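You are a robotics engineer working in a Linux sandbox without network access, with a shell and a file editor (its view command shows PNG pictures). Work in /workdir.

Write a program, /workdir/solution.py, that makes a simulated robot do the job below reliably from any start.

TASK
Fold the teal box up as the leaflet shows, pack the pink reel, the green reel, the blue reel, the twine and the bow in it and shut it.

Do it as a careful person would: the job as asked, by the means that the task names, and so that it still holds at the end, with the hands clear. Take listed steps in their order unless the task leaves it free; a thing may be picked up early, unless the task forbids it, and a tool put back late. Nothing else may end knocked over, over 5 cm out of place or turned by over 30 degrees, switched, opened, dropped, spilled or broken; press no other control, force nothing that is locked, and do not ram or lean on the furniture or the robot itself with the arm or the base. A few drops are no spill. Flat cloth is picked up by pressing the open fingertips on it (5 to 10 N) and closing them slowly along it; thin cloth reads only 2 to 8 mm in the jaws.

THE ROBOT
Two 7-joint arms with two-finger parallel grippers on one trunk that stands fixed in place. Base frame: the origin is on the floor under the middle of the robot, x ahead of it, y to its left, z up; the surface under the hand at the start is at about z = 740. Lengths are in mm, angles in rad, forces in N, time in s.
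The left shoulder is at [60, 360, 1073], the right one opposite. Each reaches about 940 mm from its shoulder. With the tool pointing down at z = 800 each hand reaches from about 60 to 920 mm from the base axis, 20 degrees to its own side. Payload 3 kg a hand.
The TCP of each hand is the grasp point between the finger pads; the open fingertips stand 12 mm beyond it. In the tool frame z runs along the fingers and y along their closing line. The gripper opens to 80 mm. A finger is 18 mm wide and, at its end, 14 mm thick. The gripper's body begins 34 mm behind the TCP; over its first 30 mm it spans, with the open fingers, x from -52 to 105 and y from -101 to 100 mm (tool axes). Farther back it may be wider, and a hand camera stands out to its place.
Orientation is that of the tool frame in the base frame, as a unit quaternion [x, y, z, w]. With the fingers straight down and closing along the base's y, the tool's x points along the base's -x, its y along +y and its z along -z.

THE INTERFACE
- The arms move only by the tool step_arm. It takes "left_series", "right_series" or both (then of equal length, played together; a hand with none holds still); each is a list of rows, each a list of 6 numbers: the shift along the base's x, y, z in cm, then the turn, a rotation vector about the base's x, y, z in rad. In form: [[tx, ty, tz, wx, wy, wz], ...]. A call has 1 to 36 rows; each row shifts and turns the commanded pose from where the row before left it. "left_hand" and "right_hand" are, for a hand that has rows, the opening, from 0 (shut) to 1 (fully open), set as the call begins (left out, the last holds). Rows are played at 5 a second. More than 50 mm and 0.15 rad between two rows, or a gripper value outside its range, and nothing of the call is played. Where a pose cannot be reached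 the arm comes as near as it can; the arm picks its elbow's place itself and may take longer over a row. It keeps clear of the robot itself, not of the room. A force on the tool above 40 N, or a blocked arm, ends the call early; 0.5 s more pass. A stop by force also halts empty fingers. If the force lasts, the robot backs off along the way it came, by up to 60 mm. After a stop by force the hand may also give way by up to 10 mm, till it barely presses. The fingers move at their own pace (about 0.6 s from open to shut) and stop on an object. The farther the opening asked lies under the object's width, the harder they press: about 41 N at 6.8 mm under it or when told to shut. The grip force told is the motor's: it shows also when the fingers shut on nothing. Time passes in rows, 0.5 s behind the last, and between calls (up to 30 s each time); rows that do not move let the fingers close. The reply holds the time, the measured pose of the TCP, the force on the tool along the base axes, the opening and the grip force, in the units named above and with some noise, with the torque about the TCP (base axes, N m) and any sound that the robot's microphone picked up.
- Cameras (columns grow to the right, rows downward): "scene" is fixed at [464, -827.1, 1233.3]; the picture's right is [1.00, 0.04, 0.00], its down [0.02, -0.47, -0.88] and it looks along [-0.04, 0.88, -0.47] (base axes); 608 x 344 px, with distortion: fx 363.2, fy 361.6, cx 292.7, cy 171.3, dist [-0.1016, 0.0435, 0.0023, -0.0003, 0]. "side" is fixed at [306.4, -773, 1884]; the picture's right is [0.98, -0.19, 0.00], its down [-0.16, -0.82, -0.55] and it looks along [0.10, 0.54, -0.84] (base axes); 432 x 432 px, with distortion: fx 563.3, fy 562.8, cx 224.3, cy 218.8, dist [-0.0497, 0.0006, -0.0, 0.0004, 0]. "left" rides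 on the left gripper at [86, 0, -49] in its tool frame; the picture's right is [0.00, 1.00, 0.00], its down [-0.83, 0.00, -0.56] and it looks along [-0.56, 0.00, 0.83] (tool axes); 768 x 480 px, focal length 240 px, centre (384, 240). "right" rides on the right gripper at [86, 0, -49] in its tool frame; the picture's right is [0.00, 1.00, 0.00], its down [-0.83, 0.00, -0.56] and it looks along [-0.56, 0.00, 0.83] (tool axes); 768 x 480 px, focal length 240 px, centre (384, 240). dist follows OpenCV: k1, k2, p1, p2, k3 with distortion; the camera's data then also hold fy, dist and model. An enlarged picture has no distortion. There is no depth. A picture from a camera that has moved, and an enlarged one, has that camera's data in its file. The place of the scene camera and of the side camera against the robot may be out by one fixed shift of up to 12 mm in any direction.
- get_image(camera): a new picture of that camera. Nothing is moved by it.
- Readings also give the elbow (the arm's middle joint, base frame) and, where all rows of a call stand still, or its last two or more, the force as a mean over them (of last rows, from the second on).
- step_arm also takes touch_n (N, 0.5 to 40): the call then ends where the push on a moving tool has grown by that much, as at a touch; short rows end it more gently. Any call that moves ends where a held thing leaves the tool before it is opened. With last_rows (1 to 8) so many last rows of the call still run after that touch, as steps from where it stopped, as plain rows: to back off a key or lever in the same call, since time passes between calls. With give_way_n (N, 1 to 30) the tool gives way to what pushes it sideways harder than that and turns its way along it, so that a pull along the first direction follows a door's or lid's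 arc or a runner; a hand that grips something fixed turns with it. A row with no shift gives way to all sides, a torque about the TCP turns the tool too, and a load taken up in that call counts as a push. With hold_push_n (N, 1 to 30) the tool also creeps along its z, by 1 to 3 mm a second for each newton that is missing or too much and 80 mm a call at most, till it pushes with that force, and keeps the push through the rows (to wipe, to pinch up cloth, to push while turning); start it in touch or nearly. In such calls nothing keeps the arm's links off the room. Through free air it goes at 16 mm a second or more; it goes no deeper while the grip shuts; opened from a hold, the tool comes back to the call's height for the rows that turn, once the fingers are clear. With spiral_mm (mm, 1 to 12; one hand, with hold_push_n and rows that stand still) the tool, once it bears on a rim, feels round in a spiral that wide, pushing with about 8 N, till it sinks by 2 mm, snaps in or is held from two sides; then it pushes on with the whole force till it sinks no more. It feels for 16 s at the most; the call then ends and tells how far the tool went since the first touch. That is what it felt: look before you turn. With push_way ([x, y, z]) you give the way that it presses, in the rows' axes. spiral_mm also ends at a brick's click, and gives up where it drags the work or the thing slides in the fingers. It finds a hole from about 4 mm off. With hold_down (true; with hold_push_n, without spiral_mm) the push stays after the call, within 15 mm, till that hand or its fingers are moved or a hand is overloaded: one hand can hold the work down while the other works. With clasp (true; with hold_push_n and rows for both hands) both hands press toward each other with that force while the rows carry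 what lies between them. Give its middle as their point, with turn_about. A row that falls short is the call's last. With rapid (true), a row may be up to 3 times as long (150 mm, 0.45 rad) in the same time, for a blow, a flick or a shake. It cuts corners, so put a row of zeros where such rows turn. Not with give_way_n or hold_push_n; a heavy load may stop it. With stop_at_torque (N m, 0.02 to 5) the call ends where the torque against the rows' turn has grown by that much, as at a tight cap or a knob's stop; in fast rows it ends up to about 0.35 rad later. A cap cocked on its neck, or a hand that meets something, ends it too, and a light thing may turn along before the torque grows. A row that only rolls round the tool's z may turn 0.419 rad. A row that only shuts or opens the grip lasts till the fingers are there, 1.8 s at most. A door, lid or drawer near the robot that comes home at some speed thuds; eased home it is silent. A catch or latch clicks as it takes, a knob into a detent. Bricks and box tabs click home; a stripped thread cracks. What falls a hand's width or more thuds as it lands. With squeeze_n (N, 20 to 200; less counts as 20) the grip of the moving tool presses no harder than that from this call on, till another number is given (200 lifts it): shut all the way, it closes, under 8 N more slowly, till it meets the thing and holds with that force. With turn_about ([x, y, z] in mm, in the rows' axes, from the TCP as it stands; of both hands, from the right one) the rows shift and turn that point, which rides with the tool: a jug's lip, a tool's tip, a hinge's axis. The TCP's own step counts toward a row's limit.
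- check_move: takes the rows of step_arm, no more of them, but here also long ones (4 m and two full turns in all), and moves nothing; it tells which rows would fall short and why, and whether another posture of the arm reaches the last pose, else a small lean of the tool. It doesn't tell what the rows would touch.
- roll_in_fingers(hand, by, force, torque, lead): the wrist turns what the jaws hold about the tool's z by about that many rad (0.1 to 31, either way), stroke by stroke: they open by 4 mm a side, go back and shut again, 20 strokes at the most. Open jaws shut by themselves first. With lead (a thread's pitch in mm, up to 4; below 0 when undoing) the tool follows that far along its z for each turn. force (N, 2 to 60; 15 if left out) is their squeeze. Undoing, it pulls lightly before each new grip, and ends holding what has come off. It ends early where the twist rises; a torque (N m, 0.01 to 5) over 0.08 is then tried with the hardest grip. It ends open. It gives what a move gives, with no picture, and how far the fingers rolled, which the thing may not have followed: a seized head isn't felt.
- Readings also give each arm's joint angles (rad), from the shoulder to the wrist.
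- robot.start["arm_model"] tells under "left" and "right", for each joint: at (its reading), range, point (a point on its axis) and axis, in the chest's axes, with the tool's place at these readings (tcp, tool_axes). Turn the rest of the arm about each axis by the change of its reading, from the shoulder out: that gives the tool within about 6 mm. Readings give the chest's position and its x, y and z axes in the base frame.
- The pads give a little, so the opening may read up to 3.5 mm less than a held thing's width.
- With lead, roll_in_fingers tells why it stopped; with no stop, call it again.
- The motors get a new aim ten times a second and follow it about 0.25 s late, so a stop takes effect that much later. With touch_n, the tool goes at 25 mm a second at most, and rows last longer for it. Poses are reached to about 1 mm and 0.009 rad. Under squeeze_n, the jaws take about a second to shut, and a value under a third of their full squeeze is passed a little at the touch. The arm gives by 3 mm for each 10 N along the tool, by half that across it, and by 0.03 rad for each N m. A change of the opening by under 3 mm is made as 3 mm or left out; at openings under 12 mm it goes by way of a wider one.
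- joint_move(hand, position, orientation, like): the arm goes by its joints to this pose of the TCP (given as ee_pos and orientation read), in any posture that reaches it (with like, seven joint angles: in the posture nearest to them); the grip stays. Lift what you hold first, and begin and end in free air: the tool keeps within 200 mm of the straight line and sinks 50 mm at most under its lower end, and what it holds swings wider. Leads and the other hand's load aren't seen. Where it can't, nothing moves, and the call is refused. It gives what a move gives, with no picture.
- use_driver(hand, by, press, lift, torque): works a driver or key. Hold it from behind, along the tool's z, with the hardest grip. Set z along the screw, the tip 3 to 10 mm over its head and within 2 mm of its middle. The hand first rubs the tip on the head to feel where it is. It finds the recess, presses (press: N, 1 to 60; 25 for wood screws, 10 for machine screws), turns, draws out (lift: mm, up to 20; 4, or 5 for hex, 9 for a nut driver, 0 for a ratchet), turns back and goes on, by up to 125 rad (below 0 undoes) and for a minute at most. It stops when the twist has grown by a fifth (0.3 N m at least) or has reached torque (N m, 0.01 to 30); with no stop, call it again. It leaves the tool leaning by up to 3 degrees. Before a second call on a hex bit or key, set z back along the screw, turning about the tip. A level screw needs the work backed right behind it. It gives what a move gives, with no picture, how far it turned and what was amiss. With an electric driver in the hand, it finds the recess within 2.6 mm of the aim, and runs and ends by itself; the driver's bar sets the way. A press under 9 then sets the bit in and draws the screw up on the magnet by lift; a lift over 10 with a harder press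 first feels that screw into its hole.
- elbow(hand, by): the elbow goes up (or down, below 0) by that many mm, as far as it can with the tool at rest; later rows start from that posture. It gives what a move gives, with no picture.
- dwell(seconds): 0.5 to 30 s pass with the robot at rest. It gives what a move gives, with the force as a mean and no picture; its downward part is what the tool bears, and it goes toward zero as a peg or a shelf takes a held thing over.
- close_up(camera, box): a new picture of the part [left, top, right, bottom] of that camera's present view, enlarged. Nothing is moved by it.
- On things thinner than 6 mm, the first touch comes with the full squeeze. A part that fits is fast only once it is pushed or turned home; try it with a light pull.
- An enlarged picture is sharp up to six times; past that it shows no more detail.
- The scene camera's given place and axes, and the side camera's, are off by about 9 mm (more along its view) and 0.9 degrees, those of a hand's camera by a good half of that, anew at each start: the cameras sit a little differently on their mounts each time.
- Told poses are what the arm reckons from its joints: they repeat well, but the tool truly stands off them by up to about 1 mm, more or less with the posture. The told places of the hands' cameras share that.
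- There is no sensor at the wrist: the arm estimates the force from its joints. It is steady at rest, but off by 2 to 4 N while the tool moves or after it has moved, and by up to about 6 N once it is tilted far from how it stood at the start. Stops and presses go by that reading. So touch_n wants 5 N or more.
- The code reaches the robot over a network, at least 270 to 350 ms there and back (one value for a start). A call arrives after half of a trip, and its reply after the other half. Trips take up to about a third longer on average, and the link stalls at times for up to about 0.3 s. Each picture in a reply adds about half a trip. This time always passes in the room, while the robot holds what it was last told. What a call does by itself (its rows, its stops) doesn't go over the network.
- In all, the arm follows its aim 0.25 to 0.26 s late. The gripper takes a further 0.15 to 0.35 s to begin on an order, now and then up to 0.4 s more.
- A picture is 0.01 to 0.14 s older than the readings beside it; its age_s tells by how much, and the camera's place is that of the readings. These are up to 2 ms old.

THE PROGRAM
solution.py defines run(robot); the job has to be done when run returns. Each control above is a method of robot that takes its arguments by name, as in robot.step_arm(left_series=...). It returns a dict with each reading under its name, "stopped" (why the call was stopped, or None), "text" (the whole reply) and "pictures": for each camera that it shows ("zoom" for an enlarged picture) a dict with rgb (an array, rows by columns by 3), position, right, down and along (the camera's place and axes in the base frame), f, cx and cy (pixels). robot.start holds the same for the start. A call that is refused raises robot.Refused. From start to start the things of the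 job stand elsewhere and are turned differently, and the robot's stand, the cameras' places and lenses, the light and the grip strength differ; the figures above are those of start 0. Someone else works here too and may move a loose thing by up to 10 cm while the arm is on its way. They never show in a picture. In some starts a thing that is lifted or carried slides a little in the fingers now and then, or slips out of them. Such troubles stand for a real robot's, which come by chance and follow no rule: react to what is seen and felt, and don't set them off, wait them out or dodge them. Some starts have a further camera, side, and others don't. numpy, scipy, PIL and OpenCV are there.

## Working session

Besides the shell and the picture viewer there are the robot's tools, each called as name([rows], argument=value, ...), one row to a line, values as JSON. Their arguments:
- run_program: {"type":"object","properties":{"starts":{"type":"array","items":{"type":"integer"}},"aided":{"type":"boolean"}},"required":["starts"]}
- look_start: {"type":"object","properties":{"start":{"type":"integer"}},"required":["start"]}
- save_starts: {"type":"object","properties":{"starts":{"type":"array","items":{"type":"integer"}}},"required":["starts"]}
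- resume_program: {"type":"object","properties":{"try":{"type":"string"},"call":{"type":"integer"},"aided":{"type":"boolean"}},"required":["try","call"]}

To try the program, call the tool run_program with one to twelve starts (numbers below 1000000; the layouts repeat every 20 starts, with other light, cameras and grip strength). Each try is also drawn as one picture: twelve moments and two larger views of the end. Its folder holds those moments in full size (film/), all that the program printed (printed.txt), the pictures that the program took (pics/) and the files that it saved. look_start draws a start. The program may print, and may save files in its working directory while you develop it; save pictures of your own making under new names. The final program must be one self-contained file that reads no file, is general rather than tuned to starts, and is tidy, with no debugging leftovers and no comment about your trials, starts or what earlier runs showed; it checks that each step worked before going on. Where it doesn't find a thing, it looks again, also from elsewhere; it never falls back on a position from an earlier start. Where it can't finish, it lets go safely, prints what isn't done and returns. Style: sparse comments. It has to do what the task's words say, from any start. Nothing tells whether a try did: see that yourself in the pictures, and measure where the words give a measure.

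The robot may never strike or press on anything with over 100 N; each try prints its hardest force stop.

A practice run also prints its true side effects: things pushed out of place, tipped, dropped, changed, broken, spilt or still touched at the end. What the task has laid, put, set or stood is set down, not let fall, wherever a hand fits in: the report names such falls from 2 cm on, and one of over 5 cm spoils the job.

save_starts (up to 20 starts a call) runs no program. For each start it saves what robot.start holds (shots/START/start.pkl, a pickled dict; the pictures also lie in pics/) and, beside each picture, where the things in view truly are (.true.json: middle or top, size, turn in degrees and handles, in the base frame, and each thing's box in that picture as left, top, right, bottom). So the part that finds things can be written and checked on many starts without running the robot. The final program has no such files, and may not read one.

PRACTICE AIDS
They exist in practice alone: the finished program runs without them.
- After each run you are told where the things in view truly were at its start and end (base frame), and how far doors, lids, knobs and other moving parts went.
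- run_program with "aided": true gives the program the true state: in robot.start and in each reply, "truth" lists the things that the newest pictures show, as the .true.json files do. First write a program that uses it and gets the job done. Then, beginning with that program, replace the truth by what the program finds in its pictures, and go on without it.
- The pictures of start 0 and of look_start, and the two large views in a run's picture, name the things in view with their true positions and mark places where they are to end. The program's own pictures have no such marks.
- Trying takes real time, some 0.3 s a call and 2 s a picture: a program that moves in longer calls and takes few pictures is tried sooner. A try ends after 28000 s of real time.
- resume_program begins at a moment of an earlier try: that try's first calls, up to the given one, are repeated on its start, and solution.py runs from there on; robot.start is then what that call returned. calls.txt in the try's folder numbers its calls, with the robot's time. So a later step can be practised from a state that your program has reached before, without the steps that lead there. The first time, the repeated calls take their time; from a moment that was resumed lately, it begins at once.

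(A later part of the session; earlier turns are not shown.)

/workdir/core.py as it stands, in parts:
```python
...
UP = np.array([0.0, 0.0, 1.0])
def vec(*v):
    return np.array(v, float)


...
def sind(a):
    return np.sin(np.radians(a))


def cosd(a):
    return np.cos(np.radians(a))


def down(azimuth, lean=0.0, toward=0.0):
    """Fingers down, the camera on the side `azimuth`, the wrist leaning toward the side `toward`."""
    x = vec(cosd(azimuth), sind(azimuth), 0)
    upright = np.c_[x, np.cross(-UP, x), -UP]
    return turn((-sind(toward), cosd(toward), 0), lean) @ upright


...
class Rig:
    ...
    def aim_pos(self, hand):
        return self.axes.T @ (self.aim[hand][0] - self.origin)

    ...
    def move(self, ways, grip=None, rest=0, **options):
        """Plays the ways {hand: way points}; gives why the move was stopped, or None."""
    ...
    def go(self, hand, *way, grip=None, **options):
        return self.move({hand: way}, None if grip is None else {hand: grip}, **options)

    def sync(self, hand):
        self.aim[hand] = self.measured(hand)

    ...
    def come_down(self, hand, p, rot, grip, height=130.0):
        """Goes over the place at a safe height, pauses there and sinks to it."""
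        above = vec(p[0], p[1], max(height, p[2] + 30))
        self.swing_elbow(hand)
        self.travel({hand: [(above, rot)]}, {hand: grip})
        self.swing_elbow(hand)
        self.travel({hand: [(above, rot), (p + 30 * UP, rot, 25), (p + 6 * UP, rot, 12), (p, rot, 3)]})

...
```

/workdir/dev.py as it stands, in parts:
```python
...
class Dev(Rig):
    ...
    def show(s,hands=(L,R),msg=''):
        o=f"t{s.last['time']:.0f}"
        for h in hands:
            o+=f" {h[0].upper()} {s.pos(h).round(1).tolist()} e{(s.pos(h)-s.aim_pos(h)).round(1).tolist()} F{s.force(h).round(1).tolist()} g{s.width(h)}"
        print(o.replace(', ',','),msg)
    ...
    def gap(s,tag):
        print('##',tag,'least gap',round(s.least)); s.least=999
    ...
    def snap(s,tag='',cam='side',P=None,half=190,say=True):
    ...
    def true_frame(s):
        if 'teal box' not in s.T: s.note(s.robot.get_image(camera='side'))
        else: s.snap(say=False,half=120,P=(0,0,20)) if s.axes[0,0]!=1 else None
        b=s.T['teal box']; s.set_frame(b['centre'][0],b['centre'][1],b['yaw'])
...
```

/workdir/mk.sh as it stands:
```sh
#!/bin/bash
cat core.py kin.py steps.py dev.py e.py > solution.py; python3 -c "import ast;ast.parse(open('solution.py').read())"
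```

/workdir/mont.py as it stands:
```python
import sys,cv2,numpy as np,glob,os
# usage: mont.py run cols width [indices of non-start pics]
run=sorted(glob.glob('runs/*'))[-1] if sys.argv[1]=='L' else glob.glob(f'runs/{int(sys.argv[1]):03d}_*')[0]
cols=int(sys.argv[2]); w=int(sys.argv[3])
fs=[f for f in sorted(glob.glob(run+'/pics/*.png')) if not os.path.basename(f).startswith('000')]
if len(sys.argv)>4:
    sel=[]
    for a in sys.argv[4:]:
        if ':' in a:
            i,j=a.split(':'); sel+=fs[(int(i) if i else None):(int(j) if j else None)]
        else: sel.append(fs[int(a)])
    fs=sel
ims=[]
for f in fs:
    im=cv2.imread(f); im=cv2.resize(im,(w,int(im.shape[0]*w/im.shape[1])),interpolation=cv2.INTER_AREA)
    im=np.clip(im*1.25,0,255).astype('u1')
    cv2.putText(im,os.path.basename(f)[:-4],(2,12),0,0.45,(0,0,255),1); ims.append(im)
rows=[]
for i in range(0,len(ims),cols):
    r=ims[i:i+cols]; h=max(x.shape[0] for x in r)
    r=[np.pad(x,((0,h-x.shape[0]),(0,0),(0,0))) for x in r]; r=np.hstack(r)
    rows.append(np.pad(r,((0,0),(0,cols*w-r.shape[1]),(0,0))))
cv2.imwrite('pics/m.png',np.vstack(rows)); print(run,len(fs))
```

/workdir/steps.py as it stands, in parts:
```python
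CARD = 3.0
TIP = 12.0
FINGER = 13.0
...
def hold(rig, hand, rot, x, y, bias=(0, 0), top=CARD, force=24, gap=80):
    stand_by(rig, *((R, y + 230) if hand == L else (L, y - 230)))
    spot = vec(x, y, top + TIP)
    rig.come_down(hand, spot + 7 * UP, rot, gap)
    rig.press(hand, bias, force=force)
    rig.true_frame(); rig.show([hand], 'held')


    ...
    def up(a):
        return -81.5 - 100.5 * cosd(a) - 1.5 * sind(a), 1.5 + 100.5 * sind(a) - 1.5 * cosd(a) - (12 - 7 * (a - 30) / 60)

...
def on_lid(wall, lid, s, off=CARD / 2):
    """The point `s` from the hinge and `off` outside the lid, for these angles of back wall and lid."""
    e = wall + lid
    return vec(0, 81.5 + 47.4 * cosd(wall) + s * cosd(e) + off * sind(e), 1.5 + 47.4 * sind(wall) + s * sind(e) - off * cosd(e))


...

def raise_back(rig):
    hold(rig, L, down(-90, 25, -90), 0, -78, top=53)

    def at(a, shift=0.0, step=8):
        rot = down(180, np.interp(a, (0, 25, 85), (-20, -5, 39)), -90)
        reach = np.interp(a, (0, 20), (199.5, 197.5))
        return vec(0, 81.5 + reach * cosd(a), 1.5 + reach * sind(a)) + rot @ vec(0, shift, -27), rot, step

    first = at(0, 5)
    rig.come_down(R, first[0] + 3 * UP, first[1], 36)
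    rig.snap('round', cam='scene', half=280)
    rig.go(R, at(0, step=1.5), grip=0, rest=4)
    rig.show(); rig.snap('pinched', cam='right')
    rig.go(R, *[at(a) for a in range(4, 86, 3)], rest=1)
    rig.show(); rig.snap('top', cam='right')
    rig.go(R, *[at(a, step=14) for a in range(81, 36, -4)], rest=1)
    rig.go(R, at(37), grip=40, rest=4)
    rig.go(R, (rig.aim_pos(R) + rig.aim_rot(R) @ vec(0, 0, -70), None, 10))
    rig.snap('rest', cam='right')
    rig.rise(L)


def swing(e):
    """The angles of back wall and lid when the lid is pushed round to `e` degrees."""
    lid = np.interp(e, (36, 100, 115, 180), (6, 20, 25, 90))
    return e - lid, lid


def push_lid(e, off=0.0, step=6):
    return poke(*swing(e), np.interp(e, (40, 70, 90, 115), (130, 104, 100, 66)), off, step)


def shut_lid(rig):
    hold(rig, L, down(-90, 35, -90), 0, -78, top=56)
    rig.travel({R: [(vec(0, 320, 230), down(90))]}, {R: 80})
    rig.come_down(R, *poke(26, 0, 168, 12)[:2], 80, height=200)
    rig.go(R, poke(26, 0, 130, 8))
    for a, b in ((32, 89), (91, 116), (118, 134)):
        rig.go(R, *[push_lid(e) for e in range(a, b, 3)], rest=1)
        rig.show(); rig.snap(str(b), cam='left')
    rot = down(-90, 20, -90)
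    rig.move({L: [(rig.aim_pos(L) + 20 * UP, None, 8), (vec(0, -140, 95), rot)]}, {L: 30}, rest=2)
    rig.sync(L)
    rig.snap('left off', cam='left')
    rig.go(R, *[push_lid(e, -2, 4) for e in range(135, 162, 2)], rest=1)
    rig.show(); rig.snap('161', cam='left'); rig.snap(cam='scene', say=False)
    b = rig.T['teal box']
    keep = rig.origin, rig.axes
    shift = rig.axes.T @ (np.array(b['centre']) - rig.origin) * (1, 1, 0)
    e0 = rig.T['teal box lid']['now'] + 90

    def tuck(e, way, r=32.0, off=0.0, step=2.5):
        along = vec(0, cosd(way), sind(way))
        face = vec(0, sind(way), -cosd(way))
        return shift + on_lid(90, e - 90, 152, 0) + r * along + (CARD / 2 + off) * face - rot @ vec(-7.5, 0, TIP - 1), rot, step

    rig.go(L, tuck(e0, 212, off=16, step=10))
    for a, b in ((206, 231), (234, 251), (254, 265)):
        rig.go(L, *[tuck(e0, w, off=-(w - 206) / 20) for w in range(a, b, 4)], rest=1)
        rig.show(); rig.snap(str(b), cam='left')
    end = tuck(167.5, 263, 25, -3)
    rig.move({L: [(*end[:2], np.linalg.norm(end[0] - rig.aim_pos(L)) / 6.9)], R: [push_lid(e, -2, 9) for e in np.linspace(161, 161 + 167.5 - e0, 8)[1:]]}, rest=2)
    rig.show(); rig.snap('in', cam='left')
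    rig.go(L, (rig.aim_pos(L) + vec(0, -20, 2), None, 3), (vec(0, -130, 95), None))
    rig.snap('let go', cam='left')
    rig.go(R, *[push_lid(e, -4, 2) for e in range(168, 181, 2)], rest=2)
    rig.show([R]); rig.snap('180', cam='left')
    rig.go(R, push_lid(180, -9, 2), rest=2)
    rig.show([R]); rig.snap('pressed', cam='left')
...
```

resume_program(try="runs/047_start2", call=182, aided=true)

```text
start 2: the program ran to its end; ended at 666 s after 82 calls; force stops 1, the hardest at 40 N; side effects: rb box flap is still touched; picture: runs/057_start2/film.png
truly, at the start (base frame, mm): teal box middle [528.0, -179.0, 741.0], turned 178.0 degrees; pink reel middle [709.0, 117.0, 757.0], turned 62.0 degrees; teal box inside top [528.0, -181.0, 743.0], turned 178.0 degrees; green reel middle [635.0, 66.0, 757.0], turned 62.0 degrees; blue reel middle [635.0, 157.0, 757.0], turned 62.0 degrees; twine middle [561.0, 106.0, 757.0], turned 62.0 degrees; bow middle [561.0, 196.0, 757.0], turned 62.0 degrees; teal box back wall middle [524.0, -284.0, 741.0], turned to -0.0 degrees (shut 90.0, open 0.0); teal box left back ear middle [634.0, -288.0, 741.0], turned to 0.0 degrees (shut 90.0, open 0.0); teal box left side middle [638.0, -183.0, 741.0], turned to 0.0 degrees (shut 90.0, open 0.0); yellow t-shirt middle [601.0, 409.0, 770.0], its own corners (two of the hem, then the upper outer ends) [[571.0, 397.0, 751.0], [596.0, 392.0, 741.0], [661.0, 324.0, 741.0], [578.0, 510.0, 742.0]], the middle of its top edge [647.0, 427.0, 742.0], 22% lying open; teal box lid middle [521.0, -384.0, 741.0], turned to 0.0 degrees (shut 90.0, open 0.0); gift wrap work board middle [617.0, 121.0, 744.0], turned 62.0 degrees; teal box left lid wing middle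 [621.0, -391.0, 741.0], turned to 0.0 degrees (shut 90.0, open 0.0); teal box right back ear middle [415.0, -279.0, 741.0], turned to 0.0 degrees (shut 90.0, open 0.0); teal box right side middle [418.0, -175.0, 741.0], turned to 0.0 degrees (shut 90.0, open 0.0)
truly, at the end (base frame, mm): teal box middle [507.0, -110.0, 742.0], turned 180.0 degrees; pink reel middle [709.0, 117.0, 757.0], turned 62.0 degrees; teal box inside top [507.0, -112.0, 743.0], turned 180.0 degrees; green reel middle [635.0, 66.0, 757.0], turned 62.0 degrees; blue reel middle [635.0, 157.0, 757.0], turned 62.0 degrees; bow middle [561.0, 196.0, 757.0], turned 62.0 degrees; teal box lid flap middle [506.0, -399.0, 759.0], turned to 69.6 degrees (shut 90.0, open 0.0); teal box wall top middle [507.0, -32.0, 789.0], turned to 81.7 degrees (shut 90.0, open 0.0); teal box inner wall middle [507.0, -36.0, 766.0], turned to 97.3 degrees (shut 90.0, open 0.0); teal box front wall middle [507.0, -28.0, 765.0], turned to 89.4 degrees (shut 90.0, open 0.0); teal box right front ear middle [449.0, -32.0, 766.0], turned to 89.6 degrees (shut 90.0, open 0.0); teal box lid middle [507.0, -316.0, 742.0], turned to 0.0 degrees (shut 90.0, open 0.0); teal box left lid wing middle [587.0, -319.0, 759.0], turned to 95.2 degrees (shut 90.0, open 0.0); teal box right lid wing middle [426.0, -319.0, 760.0], turned to 94.8 degrees (shut 90.0, open 0.0); teal box left side middle [594.0, -110.0, 765.0], turned to 88.8 degrees (shut 90.0, open 0.0); teal box right side middle [420.0, -110.0, 765.0], turned to 88.8 degrees (shut 90.0, open 0.0)
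truly, parts that move: teal box back wall turns from 90 (shut) to 0 (open) degrees: -0 at the start, -0.1 to -0 on the way, -0 at the end; teal box left back ear turns from 90 (shut) to 0 (open) degrees: 0 at the start, 0 to 95.2 on the way, 95.1 at the end; teal box left side turns from 90 (shut) to 0 (open) degrees: 0 at the start, 0 to 88.8 on the way, 88.8 at the end; teal box lid turns from 90 (shut) to 0 (open) degrees: 0 at the start, -0.3 to 0.1 on the way, 0 at the end; teal box left lid wing turns from 90 (shut) to 0 (open) degrees: 0 at the start, 0 to 172 on the way, 95.2 at the end; teal box right back ear turns from 90 (shut) to 0 (open) degrees: 0 at the start, 0 to 93.3 on the way, 93.2 at the end; teal box right side turns from 90 (shut) to 0 (open) degrees: 0 at the start, 0 to 88.8 on the way, 88.8 at the end; teal box wall top turns from 90 (shut) to 0 (open) degrees: 81.7 at the start, 81.7 to 81.7 on the way, 81.7 at the end
t471 L [14.9,135.2,14.9] e[-2.2,1.1,-0.2] F[3.8,-5.3,25.1] g79.9 held
t494 R [-55.1,332.6,14.5] e[-0.3,3.7,0.3] F[1.0,9.4,2.4] g0.0 pushed [-54.8 332.9  14.2]
t499 R [-55.7,316.2,44.5] e[-0.9,2.7,1.2] F[0.6,7.7,3.3] g0.0 lifted
t506 R [-54.8,289.6,41.2] e[0.0,0.8,-0.2] F[1.8,4.4,2.1] g0.0 
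   max BOX(1,-0,1 yaw-179 tilt0) fl=101
   rest BOX(1,-0,1 yaw-179 tilt0) fl=54
## flap least gap 26
t533 L [-0.5,146.6,17.0] e[-1.8,2.1,-0.4] F[3.5,-4.9,25.0] g70.0 held
t540 R [140.6,247.6,79.7] e[1.6,-0.4,63.7] F[1.1,0.5,1.0] g0.0 stopped in row 4 (right hand): the arm was blocked (arm near the robot's body); the commanded pose is now the measured one
t558 R [130.0,248.1,13.1] e[1.8,0.3,-0.4] F[7.6,1.7,1.8] g0.0 pushed [132.2 247.8  13.5]
t564 R [115.6,248.5,40.5] e[2.2,0.7,-0.9] F[7.7,1.1,2.1] g0.0 lifted
t572 R [64.0,247.8,17.9] e[-2.4,0.0,2.3] F[-3.3,-0.3,8.6] g0.0 
   max BOX(0,0,2 yaw-178 tilt0) fl=52 rw=172
   rest BOX(0,0,2 yaw-178 tilt0) fl=52 rw=95
t611 R [-130.4,248.7,12.9] e[-2.2,0.5,0.6] F[-5.7,1.3,2.0] g0.0 pushed [-132.2  248.2   12.3]
t617 R [-114.0,247.3,40.2] e[-0.6,-0.8,0.0] F[0.6,0.4,1.4] g0.0 lifted
t625 R [-66.3,247.7,17.3] e[0.1,-0.5,2.9] F[4.4,1.1,9.5] g0.0 
   max BOX(0,1,2 yaw180 tilt0) lw=172 fl=52 rw=95
   rest BOX(0,1,2 yaw180 tilt0) lw=95 fl=52 rw=95
## wings least gap 36
t653 L [-0.4,-78.7,64.4] e[-1.8,0.8,-0.3] F[-1.8,1.1,24.3] g79.9 held
   round BOX(1,0,2 yaw180 tilt0) lw=95 fl=52 rw=95
t666 R [-0.2,293.1,27.8] e[-0.2,2.9,0.9] F[0.1,-1.1,-0.6] g2.7 stopped in row 3 (left hand): the force on the tool passed its limit at 40 N (the readings are from after the stop); the commanded pose is now the measured one
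TROUBLE a hand met more force than it should ['    ~~~~~~^^^^^^^^^^^^^^^^^^^^^^^^^^^^^^^^^^^^', '    return self.move({hand: way}, None if grip is None else {hand: grip}, **options)', '  File "solution.py", line 132, in move']
```

```bash
cd /workdir && tail -22 runs/057_start2/calls.txt | tr '\n' ';'
python3 - <<'E'
s=open('steps.py').read()
s=s.replace("""def raise_back(rig):
    hold(rig, L, down(-90, 25, -90), 0, -78, top=53)

""","""def raise_back(rig):
""")
s=s.replace("""    rig.show(); rig.snap('pinched', cam='right')
""","""    rig.show(); rig.snap('pinched', cam='right')
    hold(rig, L, down(-90, 25, -90), 0, -78, top=53, force=18)
""")
s=s.replace("0, -78, top=56)","0, -78, top=56, force=18)")
open('steps.py','w').write(s)
E
cat > e.py <<'E'
def main(g):
    g.true_frame(); g.only='bw lid fl'.split()
    g.focus=(0,100,80)
    raise_back(g); g.true_frame(); g.gap('back')
    g.focus=(0,0,50)
    shut_lid(g); g.gap('shut')
E
./mk.sh
```

```text
242 616.6 s step_arm;243 621.8 s step_arm;244 625.4 s step_arm;245 625.8 s close_up;246 634.0 s step_arm;247 635.3 s step_arm;248 635.6 s close_up;249 638.8 s step_arm;250 641.3 s step_arm;251 641.6 s close_up;252 644.1 s step_arm;253 646.5 s step_arm;254 649.3 s step_arm;255 652.6 s step_arm;256 653.0 s close_up;257 656.8 s step_arm;258 659.2 s joint_move;259 660.7 s joint_move;260 663.4 s step_arm;261 663.7 s get_image;262 664.3 s close_up;263 665.8 s step_arm;
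```

resume_program(try="runs/057_start2", call=251, aided=true)

```text
start 2: the program ran to its end; ended at 777 s after 65 calls; force stops 0; side effects: rb box lid is still touched; picture: runs/058_start2/film.png
truly, at the start (base frame, mm): teal box middle [528.0, -179.0, 741.0], turned 178.0 degrees; pink reel middle [709.0, 117.0, 757.0], turned 62.0 degrees; teal box inside top [528.0, -181.0, 743.0], turned 178.0 degrees; green reel middle [635.0, 66.0, 757.0], turned 62.0 degrees; blue reel middle [635.0, 157.0, 757.0], turned 62.0 degrees; twine middle [561.0, 106.0, 757.0], turned 62.0 degrees; bow middle [561.0, 196.0, 757.0], turned 62.0 degrees; teal box back wall middle [524.0, -284.0, 741.0], turned to -0.0 degrees (shut 90.0, open 0.0); teal box left back ear middle [634.0, -288.0, 741.0], turned to 0.0 degrees (shut 90.0, open 0.0); teal box left side middle [638.0, -183.0, 741.0], turned to 0.0 degrees (shut 90.0, open 0.0); yellow t-shirt middle [601.0, 409.0, 770.0], its own corners (two of the hem, then the upper outer ends) [[571.0, 397.0, 751.0], [596.0, 392.0, 741.0], [661.0, 324.0, 741.0], [578.0, 510.0, 742.0]], the middle of its top edge [647.0, 427.0, 742.0], 22% lying open; teal box lid middle [521.0, -384.0, 741.0], turned to 0.0 degrees (shut 90.0, open 0.0); gift wrap work board middle [617.0, 121.0, 744.0], turned 62.0 degrees; teal box left lid wing middle [621.0, -391.0, 741.0], turned to 0.0 degrees (shut 90.0, open 0.0); teal box right back ear middle [415.0, -279.0, 741.0], turned to 0.0 degrees (shut 90.0, open 0.0); teal box right side middle [418.0, -175.0, 741.0], turned to 0.0 degrees (shut 90.0, open 0.0)
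truly, at the end (base frame, mm): teal box middle [508.0, -96.0, 741.0], turned -180.0 degrees; pink reel middle [709.0, 117.0, 757.0], turned 62.0 degrees; teal box inside top [508.0, -97.0, 743.0], turned -180.0 degrees; green reel middle [635.0, 66.0, 757.0], turned 62.0 degrees; twine middle [561.0, 106.0, 757.0], turned 62.0 degrees; teal box lid middle [508.0, -110.0, 815.0], turned to 74.3 degrees (shut 90.0, open 0.0); teal box lid flap middle [508.0, -21.0, 851.0], turned to -5.6 degrees (shut 90.0, open 0.0); teal box wall top middle [508.0, -17.0, 789.0], turned to 82.3 degrees (shut 90.0, open 0.0); teal box back wall middle [509.0, -179.0, 765.0], turned to 85.1 degrees (shut 90.0, open 0.0); teal box front wall middle [508.0, -14.0, 765.0], turned to 89.4 degrees (shut 90.0, open 0.0); teal box inner wall middle [508.0, -21.0, 766.0], turned to 96.8 degrees (shut 90.0, open 0.0); teal box right lid wing middle [428.0, -101.0, 800.0], turned to 94.8 degrees (shut 90.0, open 0.0); teal box left lid wing middle [589.0, -100.0, 800.0], turned to 95.6 degrees (shut 90.0, open 0.0); teal box right back ear middle [448.0, -174.0, 765.0], turned to 89.2 degrees (shut 90.0, open 0.0); teal box left back ear middle [569.0, -174.0, 765.0], turned to 89.2 degrees (shut 90.0, open 0.0); teal box right front ear middle [450.0, -17.0, 765.0], turned to 89.6 degrees (shut 90.0, open 0.0)
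truly, parts that move: teal box back wall turns from 90 (shut) to 0 (open) degrees: -0 at the start, -0.1 to 90.7 on the way, 85.1 at the end; teal box left back ear turns from 90 (shut) to 0 (open) degrees: 0 at the start, 0 to 95.2 on the way, 89.2 at the end; teal box left side turns from 90 (shut) to 0 (open) degrees: 0 at the start, 0 to 88.8 on the way, 88.8 at the end; teal box lid turns from 90 (shut) to 0 (open) degrees: 0 at the start, 0 to 90.5 on the way, 74.3 at the end; teal box left lid wing turns from 90 (shut) to 0 (open) degrees: 0 at the start, 0 to 172 on the way, 95.6 at the end; teal box right back ear turns from 90 (shut) to 0 (open) degrees: 0 at the start, 0 to 93.4 on the way, 89.2 at the end; teal box right side turns from 90 (shut) to 0 (open) degrees: 0 at the start, 0 to 89 on the way, 89 at the end; teal box wall top turns from 90 (shut) to 0 (open) degrees: 81.7 at the start, 81.7 to 82.3 on the way, 82.3 at the end
(0,0,1 yaw-180 tilt0) fl=52
t654 L [0.6,146.3,114.5] e[0.3,0.2,0.1] F[0.5,-0.9,1.3] g70.0 R [-0.6,290.9,29.5] e[-0.6,0.7,2.6] F[-1.2,1.7,4.5] g2.7 
   pinched BOX(-1,0,2 yaw-180 tilt0) fl=70
t666 L [0.1,-76.0,65.0] e[-1.5,1.2,-0.4] F[0.8,-0.5,17.3] g79.9 held
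t680 L [-0.9,-76.5,64.9] e[-2.5,0.7,-0.5] F[-0.4,-0.4,17.1] g79.9 R [0.3,82.2,222.2] e[0.3,0.5,3.0] F[0.9,2.1,0.8] g2.7 
   top BOX(-1,0,2 yaw-179 tilt0) lid=16 fl=41
   rest BOX(-1,-1,1 yaw-180 tilt0) lid=4 fl=52
## back least gap 35
t705 L [-0.7,-77.5,65.3] e[-1.5,1.2,-0.4] F[2.7,-1.4,19.0] g79.9 held
t730 L [-0.7,-78.1,65.4] e[-1.5,0.6,-0.3] F[1.3,-4.4,17.3] g79.9 R [-0.1,120.5,149.2] e[-0.1,0.9,-1.0] F[0.8,2.5,1.4] g79.9 
   89 BOX(0,0,2 yaw-180 tilt0) bw=74 lid=11 fl=53
t735 L [-0.8,-78.1,65.4] e[-1.6,0.6,-0.3] F[1.1,-4.0,17.0] g79.9 R [0.2,67.9,113.9] e[0.2,0.5,-0.9] F[2.4,2.2,2.9] g79.9 
   116 BOX(0,0,2 yaw-180 tilt0) bw=91 lid=25 fl=53
t738 L [-0.8,-78.3,65.4] e[-1.6,0.4,-0.3] F[1.2,-4.6,17.3] g79.9 R [0.2,50.1,103.5] e[0.2,0.7,-1.0] F[2.2,2.8,1.1] g79.9 
   134 BOX(0,0,2 yaw-180 tilt0) bw=91 lid=43 fl=53
   left off BOX(-0,-6,1 yaw-180 tilt0) bw=91 lid=39 fl=52
t746 L [-0.2,-139.9,88.8] e[0.1,-0.3,-0.1] F[1.3,-2.0,1.0] g30.3 R [-0.2,20.6,83.0] e[-0.2,0.0,-0.3] F[1.6,2.0,3.1] g79.9 
   161 BOX(-0,-21,1 yaw-180 tilt0) bw=91 lid=65 fl=52
t752 L [-0.2,-108.9,95.8] e[-0.2,0.1,-0.5] F[1.0,-3.5,4.2] g30.3 R [-0.2,21.0,82.6] e[-0.2,0.4,-0.7] F[0.9,2.8,1.4] g79.9 
   231 BOX(-0,-18,1 yaw-180 tilt0) bw=90 lid=68 fl=71
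t754 L [-0.1,-98.8,89.5] e[-0.1,-0.3,-0.9] F[1.5,-7.2,0.9] g30.3 R [-0.1,21.4,82.4] e[-0.1,0.8,-0.9] F[0.6,4.0,2.3] g79.9 
   251 BOX(-0,-14,1 yaw-180 tilt0) bw=89 lid=70 fl=86
t757 L [-0.2,-91.9,88.3] e[-0.2,-0.6,-0.5] F[0.3,-6.0,0.9] g30.3 R [-0.1,21.4,82.5] e[-0.1,0.8,-0.8] F[0.7,4.3,2.8] g79.9 
   265 BOX(-0,-9,1 yaw-180 tilt0) bw=87 lid=75 fl=83
t760 L [0.5,-99.7,63.6] e[0.5,0.6,-1.0] F[1.8,-1.1,2.4] g30.3 R [0.9,17.2,69.6] e[0.9,0.3,0.1] F[0.9,0.7,6.1] g79.9 
   in BOX(-0,-7,1 yaw-180 tilt0) bw=88 lid=87 fl=39
   let go BOX(-0,-7,1 yaw-180 tilt0) bw=89 lid=87 fl=37
t768 R [0.1,16.1,66.7] e[0.1,-0.1,6.8] F[4.7,2.0,23.5] g79.9 
   180 BOX(-0,-7,1 yaw-180 tilt0) bw=90 lid=89 fl=10
t770 R [-0.2,16.5,65.3] e[-0.2,0.3,10.4] F[6.5,2.0,34.4] g79.9 
   pressed BOX(-0,-7,1 yaw-180 tilt0) bw=89 lid=90 fl=-32
t776 R [0.2,22.7,85.4] e[0.2,1.0,-0.8] F[1.2,0.3,0.4] g79.9 
   eased BOX(-0,-9,1 yaw-180 tilt0) bw=85 lid=74 fl=-6
    BOX(-0,-9,1 yaw-180 tilt0) bw=85 lid=74 fl=-6
## shut least gap 77
```

```bash
cd /workdir
awk 'NR>251' runs/058_start2/calls.txt | head -32 | tr '\n' ';'
python3 - <<'E'
s=open('steps.py').read()
i=s.index('def swing(e)')
s=s[:i]+'''def push_lid(e, off=0.0, step=6):
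    """The right hand's way point with its front finger on the lid, which stands at `e` degrees."""
    rot = down(180, 30, 90)
    lid = np.interp(e, (36, 100, 115, 180), (6, 14, 25, 90))
    if e < 150:
        s, edge = np.interp(e, (108, 133, 150), (141, 88, 85)), 40 + FINGER
    else:
        s, edge = np.interp(e, (150, 158, 161, 180), (72, 72, 71.5, 67.5)), 40
    return on_lid(e - lid, lid, s, CARD / 2 + off) - rot @ vec(0, -edge, TIP), rot, step


def shut_lid(rig):
    hold(rig, L, down(-90, 35, -90), 0, -78, top=56, force=18)
    first = push_lid(24)
    rig.come_down(R, first[0] + vec(0, 45, 0), first[1], 80, height=200)
    rig.go(R, first)
    for a, b in ((27, 109), (111, 134)):
        rig.go(R, *[push_lid(e) for e in range(a, b, 3)], rest=1)
        rig.show(); rig.snap(str(b), cam='left'); rig.snap(cam='scene', say=False, half=260)
    rot = down(-90, 20, -90)
    rig.move({L: [(rig.aim_pos(L) + 20 * UP, None, 8), (vec(0, -140, 95), rot)]}, {L: 30}, rest=2)
    rig.sync(L)
    rig.snap('left off', cam='left')
    rig.go(R, *[push_lid(e, -1, 4) for e in range(135, 162, 2)], rest=1)
    rig.show(); rig.snap('161', cam='left'); rig.snap(cam='scene', say=False)

    def tuck(e, way, r=32.0, off=0.0, step=2.5):
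        along = vec(0, cosd(way), sind(way))
        face = vec(0, sind(way), -cosd(way))
        return on_lid(90, e - 90, 152, 0) + r * along + (CARD / 2 + off) * face - rot @ vec(-7.5, 0, TIP - 1), rot, step

    rig.go(L, tuck(161, 212, off=16, step=10))
    for a, b in ((206, 231), (234, 251), (254, 265)):
        rig.go(L, *[tuck(161, w, off=-(w - 206) / 15) for w in range(a, b, 4)], rest=1)
        rig.show(); rig.snap(str(b), cam='left')
    end = tuck(167.5, 263, 25, -4)
    rig.move({L: [(*end[:2], np.linalg.norm(end[0] - rig.aim_pos(L)) / 6.9)], R: [push_lid(e, -1, 9) for e in np.linspace(161, 167.5, 8)[1:]]}, rest=2)
    rig.show(); rig.snap('in', cam='left')
    rig.go(L, (rig.aim_pos(L) + vec(0, -20, 2), None, 3), (vec(0, -130, 95), None))
    rig.snap('let go', cam='left')
    rig.go(R, *[push_lid(e, -3, 2) for e in range(168, 181, 2)], rest=2)
    rig.show([R]); rig.snap('180', cam='left')
    rig.go(R, push_lid(180, -8, 2), rest=2)
    rig.show([R]); rig.snap('pressed', cam='left')
    rig.go(R, (rig.aim_pos(R) + vec(0, 4, 0), None, 2), (rig.aim_pos(R) + vec(0, 6, 25), None, 3), rest=4)
    rig.show([R]); rig.snap('eased', cam='left'); rig.snap(cam='scene')
'''
open('steps.py','w').write(s)
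E
cat > e.py <<'E'
def main(g):
    g.true_frame(); g.only='bw lid fl'.split()
    g.focus=(0,0,50)
    shut_lid(g); g.gap('shut')
E
./mk.sh
```

```text
252 645.0 s step_arm;253 646.6 s joint_move;254 648.0 s joint_move;255 650.6 s step_arm;256 651.0 s get_image;257 651.6 s close_up;258 654.2 s step_arm;259 654.5 s get_image;260 657.0 s step_arm;261 659.5 s step_arm;262 662.3 s step_arm;263 665.5 s step_arm;264 665.9 s get_image;265 666.4 s close_up;266 674.6 s step_arm;267 679.7 s step_arm;268 680.0 s get_image;269 686.0 s step_arm;270 688.3 s step_arm;271 690.8 s step_arm;272 691.1 s get_image;273 693.5 s step_arm;274 693.9 s close_up;275 695.5 s step_arm;276 697.8 s step_arm;277 701.4 s step_arm;278 704.7 s step_arm;279 705.1 s close_up;280 708.9 s step_arm;281 710.2 s step_arm;282 711.7 s joint_move;283 713.8 s step_arm;
```

resume_program(try="runs/058_start2", call=274, aided=true)

```text
start 2: the program ran to its end; ended at 776 s after 42 calls; force stops 0; side effects: none; picture: runs/059_start2/film.png
truly, at the start (base frame, mm): teal box middle [528.0, -179.0, 741.0], turned 178.0 degrees; pink reel middle [709.0, 117.0, 757.0], turned 62.0 degrees; teal box inside top [528.0, -181.0, 743.0], turned 178.0 degrees; green reel middle [635.0, 66.0, 757.0], turned 62.0 degrees; blue reel middle [635.0, 157.0, 757.0], turned 62.0 degrees; twine middle [561.0, 106.0, 757.0], turned 62.0 degrees; bow middle [561.0, 196.0, 757.0], turned 62.0 degrees; teal box back wall middle [524.0, -284.0, 741.0], turned to -0.0 degrees (shut 90.0, open 0.0); teal box left back ear middle [634.0, -288.0, 741.0], turned to 0.0 degrees (shut 90.0, open 0.0); teal box left side middle [638.0, -183.0, 741.0], turned to 0.0 degrees (shut 90.0, open 0.0); yellow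 t-shirt middle [601.0, 409.0, 770.0], its own corners (two of the hem, then the upper outer ends) [[571.0, 397.0, 751.0], [596.0, 392.0, 741.0], [661.0, 324.0, 741.0], [578.0, 510.0, 742.0]], the middle of its top edge [647.0, 427.0, 742.0], 22% lying open; teal box lid middle [521.0, -384.0, 741.0], turned to 0.0 degrees (shut 90.0, open 0.0); gift wrap work board middle [617.0, 121.0, 744.0], turned 62.0 degrees; teal box left lid wing middle [621.0, -391.0, 741.0], turned to 0.0 degrees (shut 90.0, open 0.0); teal box right back ear middle [415.0, -279.0, 741.0], turned to 0.0 degrees (shut 90.0, open 0.0); teal box right side middle [418.0, -175.0, 741.0], turned to 0.0 degrees (shut 90.0, open 0.0)
truly, at the end (base frame, mm): teal box middle [508.0, -108.0, 742.0], turned -180.0 degrees; teal box inside top [508.0, -109.0, 743.0], turned -180.0 degrees; green reel middle [635.0, 66.0, 757.0], turned 62.0 degrees; blue reel middle [635.0, 157.0, 757.0], turned 62.0 degrees; twine middle [561.0, 106.0, 757.0], turned 62.0 degrees; bow middle [561.0, 196.0, 757.0], turned 62.0 degrees; teal box back wall middle [508.0, -190.0, 765.0], turned to 87.5 degrees (shut 90.0, open 0.0); teal box lid middle [508.0, -115.0, 786.0], turned to 94.5 degrees (shut 90.0, open 0.0); teal box wall top middle [508.0, -29.0, 789.0], turned to 82.6 degrees (shut 90.0, open 0.0); teal box left back ear middle [568.0, -186.0, 765.0], turned to 89.6 degrees (shut 90.0, open 0.0); teal box right back ear middle [448.0, -186.0, 765.0], turned to 89.6 degrees (shut 90.0, open 0.0); teal box front wall middle [508.0, -26.0, 765.0], turned to 89.5 degrees (shut 90.0, open 0.0); teal box inner wall middle [508.0, -33.0, 766.0], turned to 97.0 degrees (shut 90.0, open 0.0); teal box lid flap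 middle [508.0, -37.0, 764.0], turned to 84.5 degrees (shut 90.0, open 0.0); teal box left lid wing middle [589.0, -112.0, 768.0], turned to 94.7 degrees (shut 90.0, open 0.0); teal box right lid wing middle [427.0, -112.0, 768.0], turned to 94.0 degrees (shut 90.0, open 0.0)
truly, parts that move: teal box back wall turns from 90 (shut) to 0 (open) degrees: -0 at the start, -0 to 90.7 on the way, 87.5 at the end; teal box left back ear turns from 90 (shut) to 0 (open) degrees: 0 at the start, 0 to 95.1 on the way, 89.6 at the end; teal box left side turns from 90 (shut) to 0 (open) degrees: 0 at the start, 0 to 88.8 on the way, 88.8 at the end; teal box lid turns from 90 (shut) to 0 (open) degrees: 0 at the start, 0 to 94.5 on the way, 94.5 at the end; teal box left lid wing turns from 90 (shut) to 0 (open) degrees: 0 at the start, 0 to 95.7 on the way, 94.7 at the end; teal box right back ear turns from 90 (shut) to 0 (open) degrees: 0 at the start, 0 to 93.2 on the way, 89.6 at the end; teal box right side turns from 90 (shut) to 0 (open) degrees: 0 at the start, 0 to 88.8 on the way, 88.8 at the end; teal box right lid wing turns from 90 (shut) to 0 (open) degrees: 94.9 at the start, 94 to 94.9 on the way, 94 at the end
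t704 L [-0.3,-77.5,65.2] e[-1.4,1.1,-0.3] F[1.8,-0.9,19.3] g79.9 held
t729 L [-0.5,-78.4,65.3] e[-1.6,0.2,-0.2] F[2.2,-3.3,17.6] g79.9 R [-0.1,93.2,167.7] e[-0.1,0.4,0.4] F[-1.5,2.1,0.5] g79.6 
   109 BOX(0,0,2 yaw-180 tilt1) lid=16 fl=52
t735 L [-0.4,-78.0,65.3] e[-1.5,0.6,-0.2] F[1.9,-2.4,17.6] g79.9 R [-0.1,74.5,100.7] e[-0.1,0.3,-0.1] F[0.2,0.9,2.9] g79.9 
   134 BOX(0,0,2 yaw-180 tilt0) bw=91 lid=41
   left off BOX(-0,-2,1 yaw-180 tilt0) bw=91 lid=40
t743 L [-0.7,-140.4,89.1] e[-0.1,-0.1,0.1] F[1.3,-1.0,1.9] g30.3 R [0.0,54.8,63.1] e[0.0,0.1,0.1] F[-0.6,0.5,3.0] g79.9 
   161 BOX(-0,-5,1 yaw-180 tilt0) bw=91 lid=69 fl=52
t751 L [-0.3,-94.0,82.0] e[-0.3,-0.5,0.4] F[1.4,-4.3,3.2] g30.3 R [0.0,55.2,62.8] e[0.0,0.5,-0.2] F[-0.1,2.3,0.8] g79.9 
   231 BOX(0,1,2 yaw-180 tilt0) bw=90 lid=72 fl=70
t754 L [-0.1,-83.3,75.8] e[-0.1,-0.7,0.2] F[0.9,-6.1,1.4] g30.3 R [0.0,55.8,62.6] e[0.0,1.1,-0.4] F[0.0,4.2,0.2] g79.9 
   251 BOX(0,0,2 yaw-180 tilt0) bw=86 lid=79 fl=89
t757 L [-0.2,-76.8,74.3] e[-0.2,-1.5,0.1] F[-0.7,-6.4,0.9] g30.3 R [-0.1,55.8,62.8] e[-0.1,1.1,-0.2] F[0.0,4.2,0.7] g79.9 
   265 BOX(-0,-1,2 yaw-180 tilt0) bw=86 lid=77 fl=105
t760 L [-0.0,-79.0,65.0] e[-0.0,-0.7,0.5] F[1.4,-5.7,3.0] g30.3 R [-0.2,54.7,55.7] e[-0.2,0.9,0.7] F[1.0,4.9,4.5] g79.9 
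   in BOX(-0,-1,1 yaw-180 tilt0) bw=86 lid=82 fl=104
   let go BOX(-0,-2,1 yaw-180 tilt0) bw=86 lid=82 fl=91
t768 R [0.0,54.7,38.0] e[0.0,0.1,0.2] F[1.9,1.7,7.1] g79.9 
   180 BOX(0,0,1 yaw-180 tilt0) bw=88 lid=94 fl=85
t770 R [0.0,54.7,37.8] e[0.0,0.1,5.0] F[4.2,0.5,19.9] g79.9 
   pressed BOX(0,0,1 yaw-180 tilt0) bw=88 lid=94 fl=85
t775 R [-0.1,60.4,57.4] e[-0.1,-0.2,-0.4] F[1.0,0.7,-0.1] g79.9 
   eased BOX(0,3,2 yaw-180 tilt0) bw=88 lid=94 fl=84
    BOX(0,3,2 yaw-180 tilt0) bw=88 lid=94 fl=84
## shut least gap 43
```

```bash
cd /workdir
cp steps.py steps_059.py; python3 mont.py 59 3 480 4:20
```

```text
runs/059_start2 16
```

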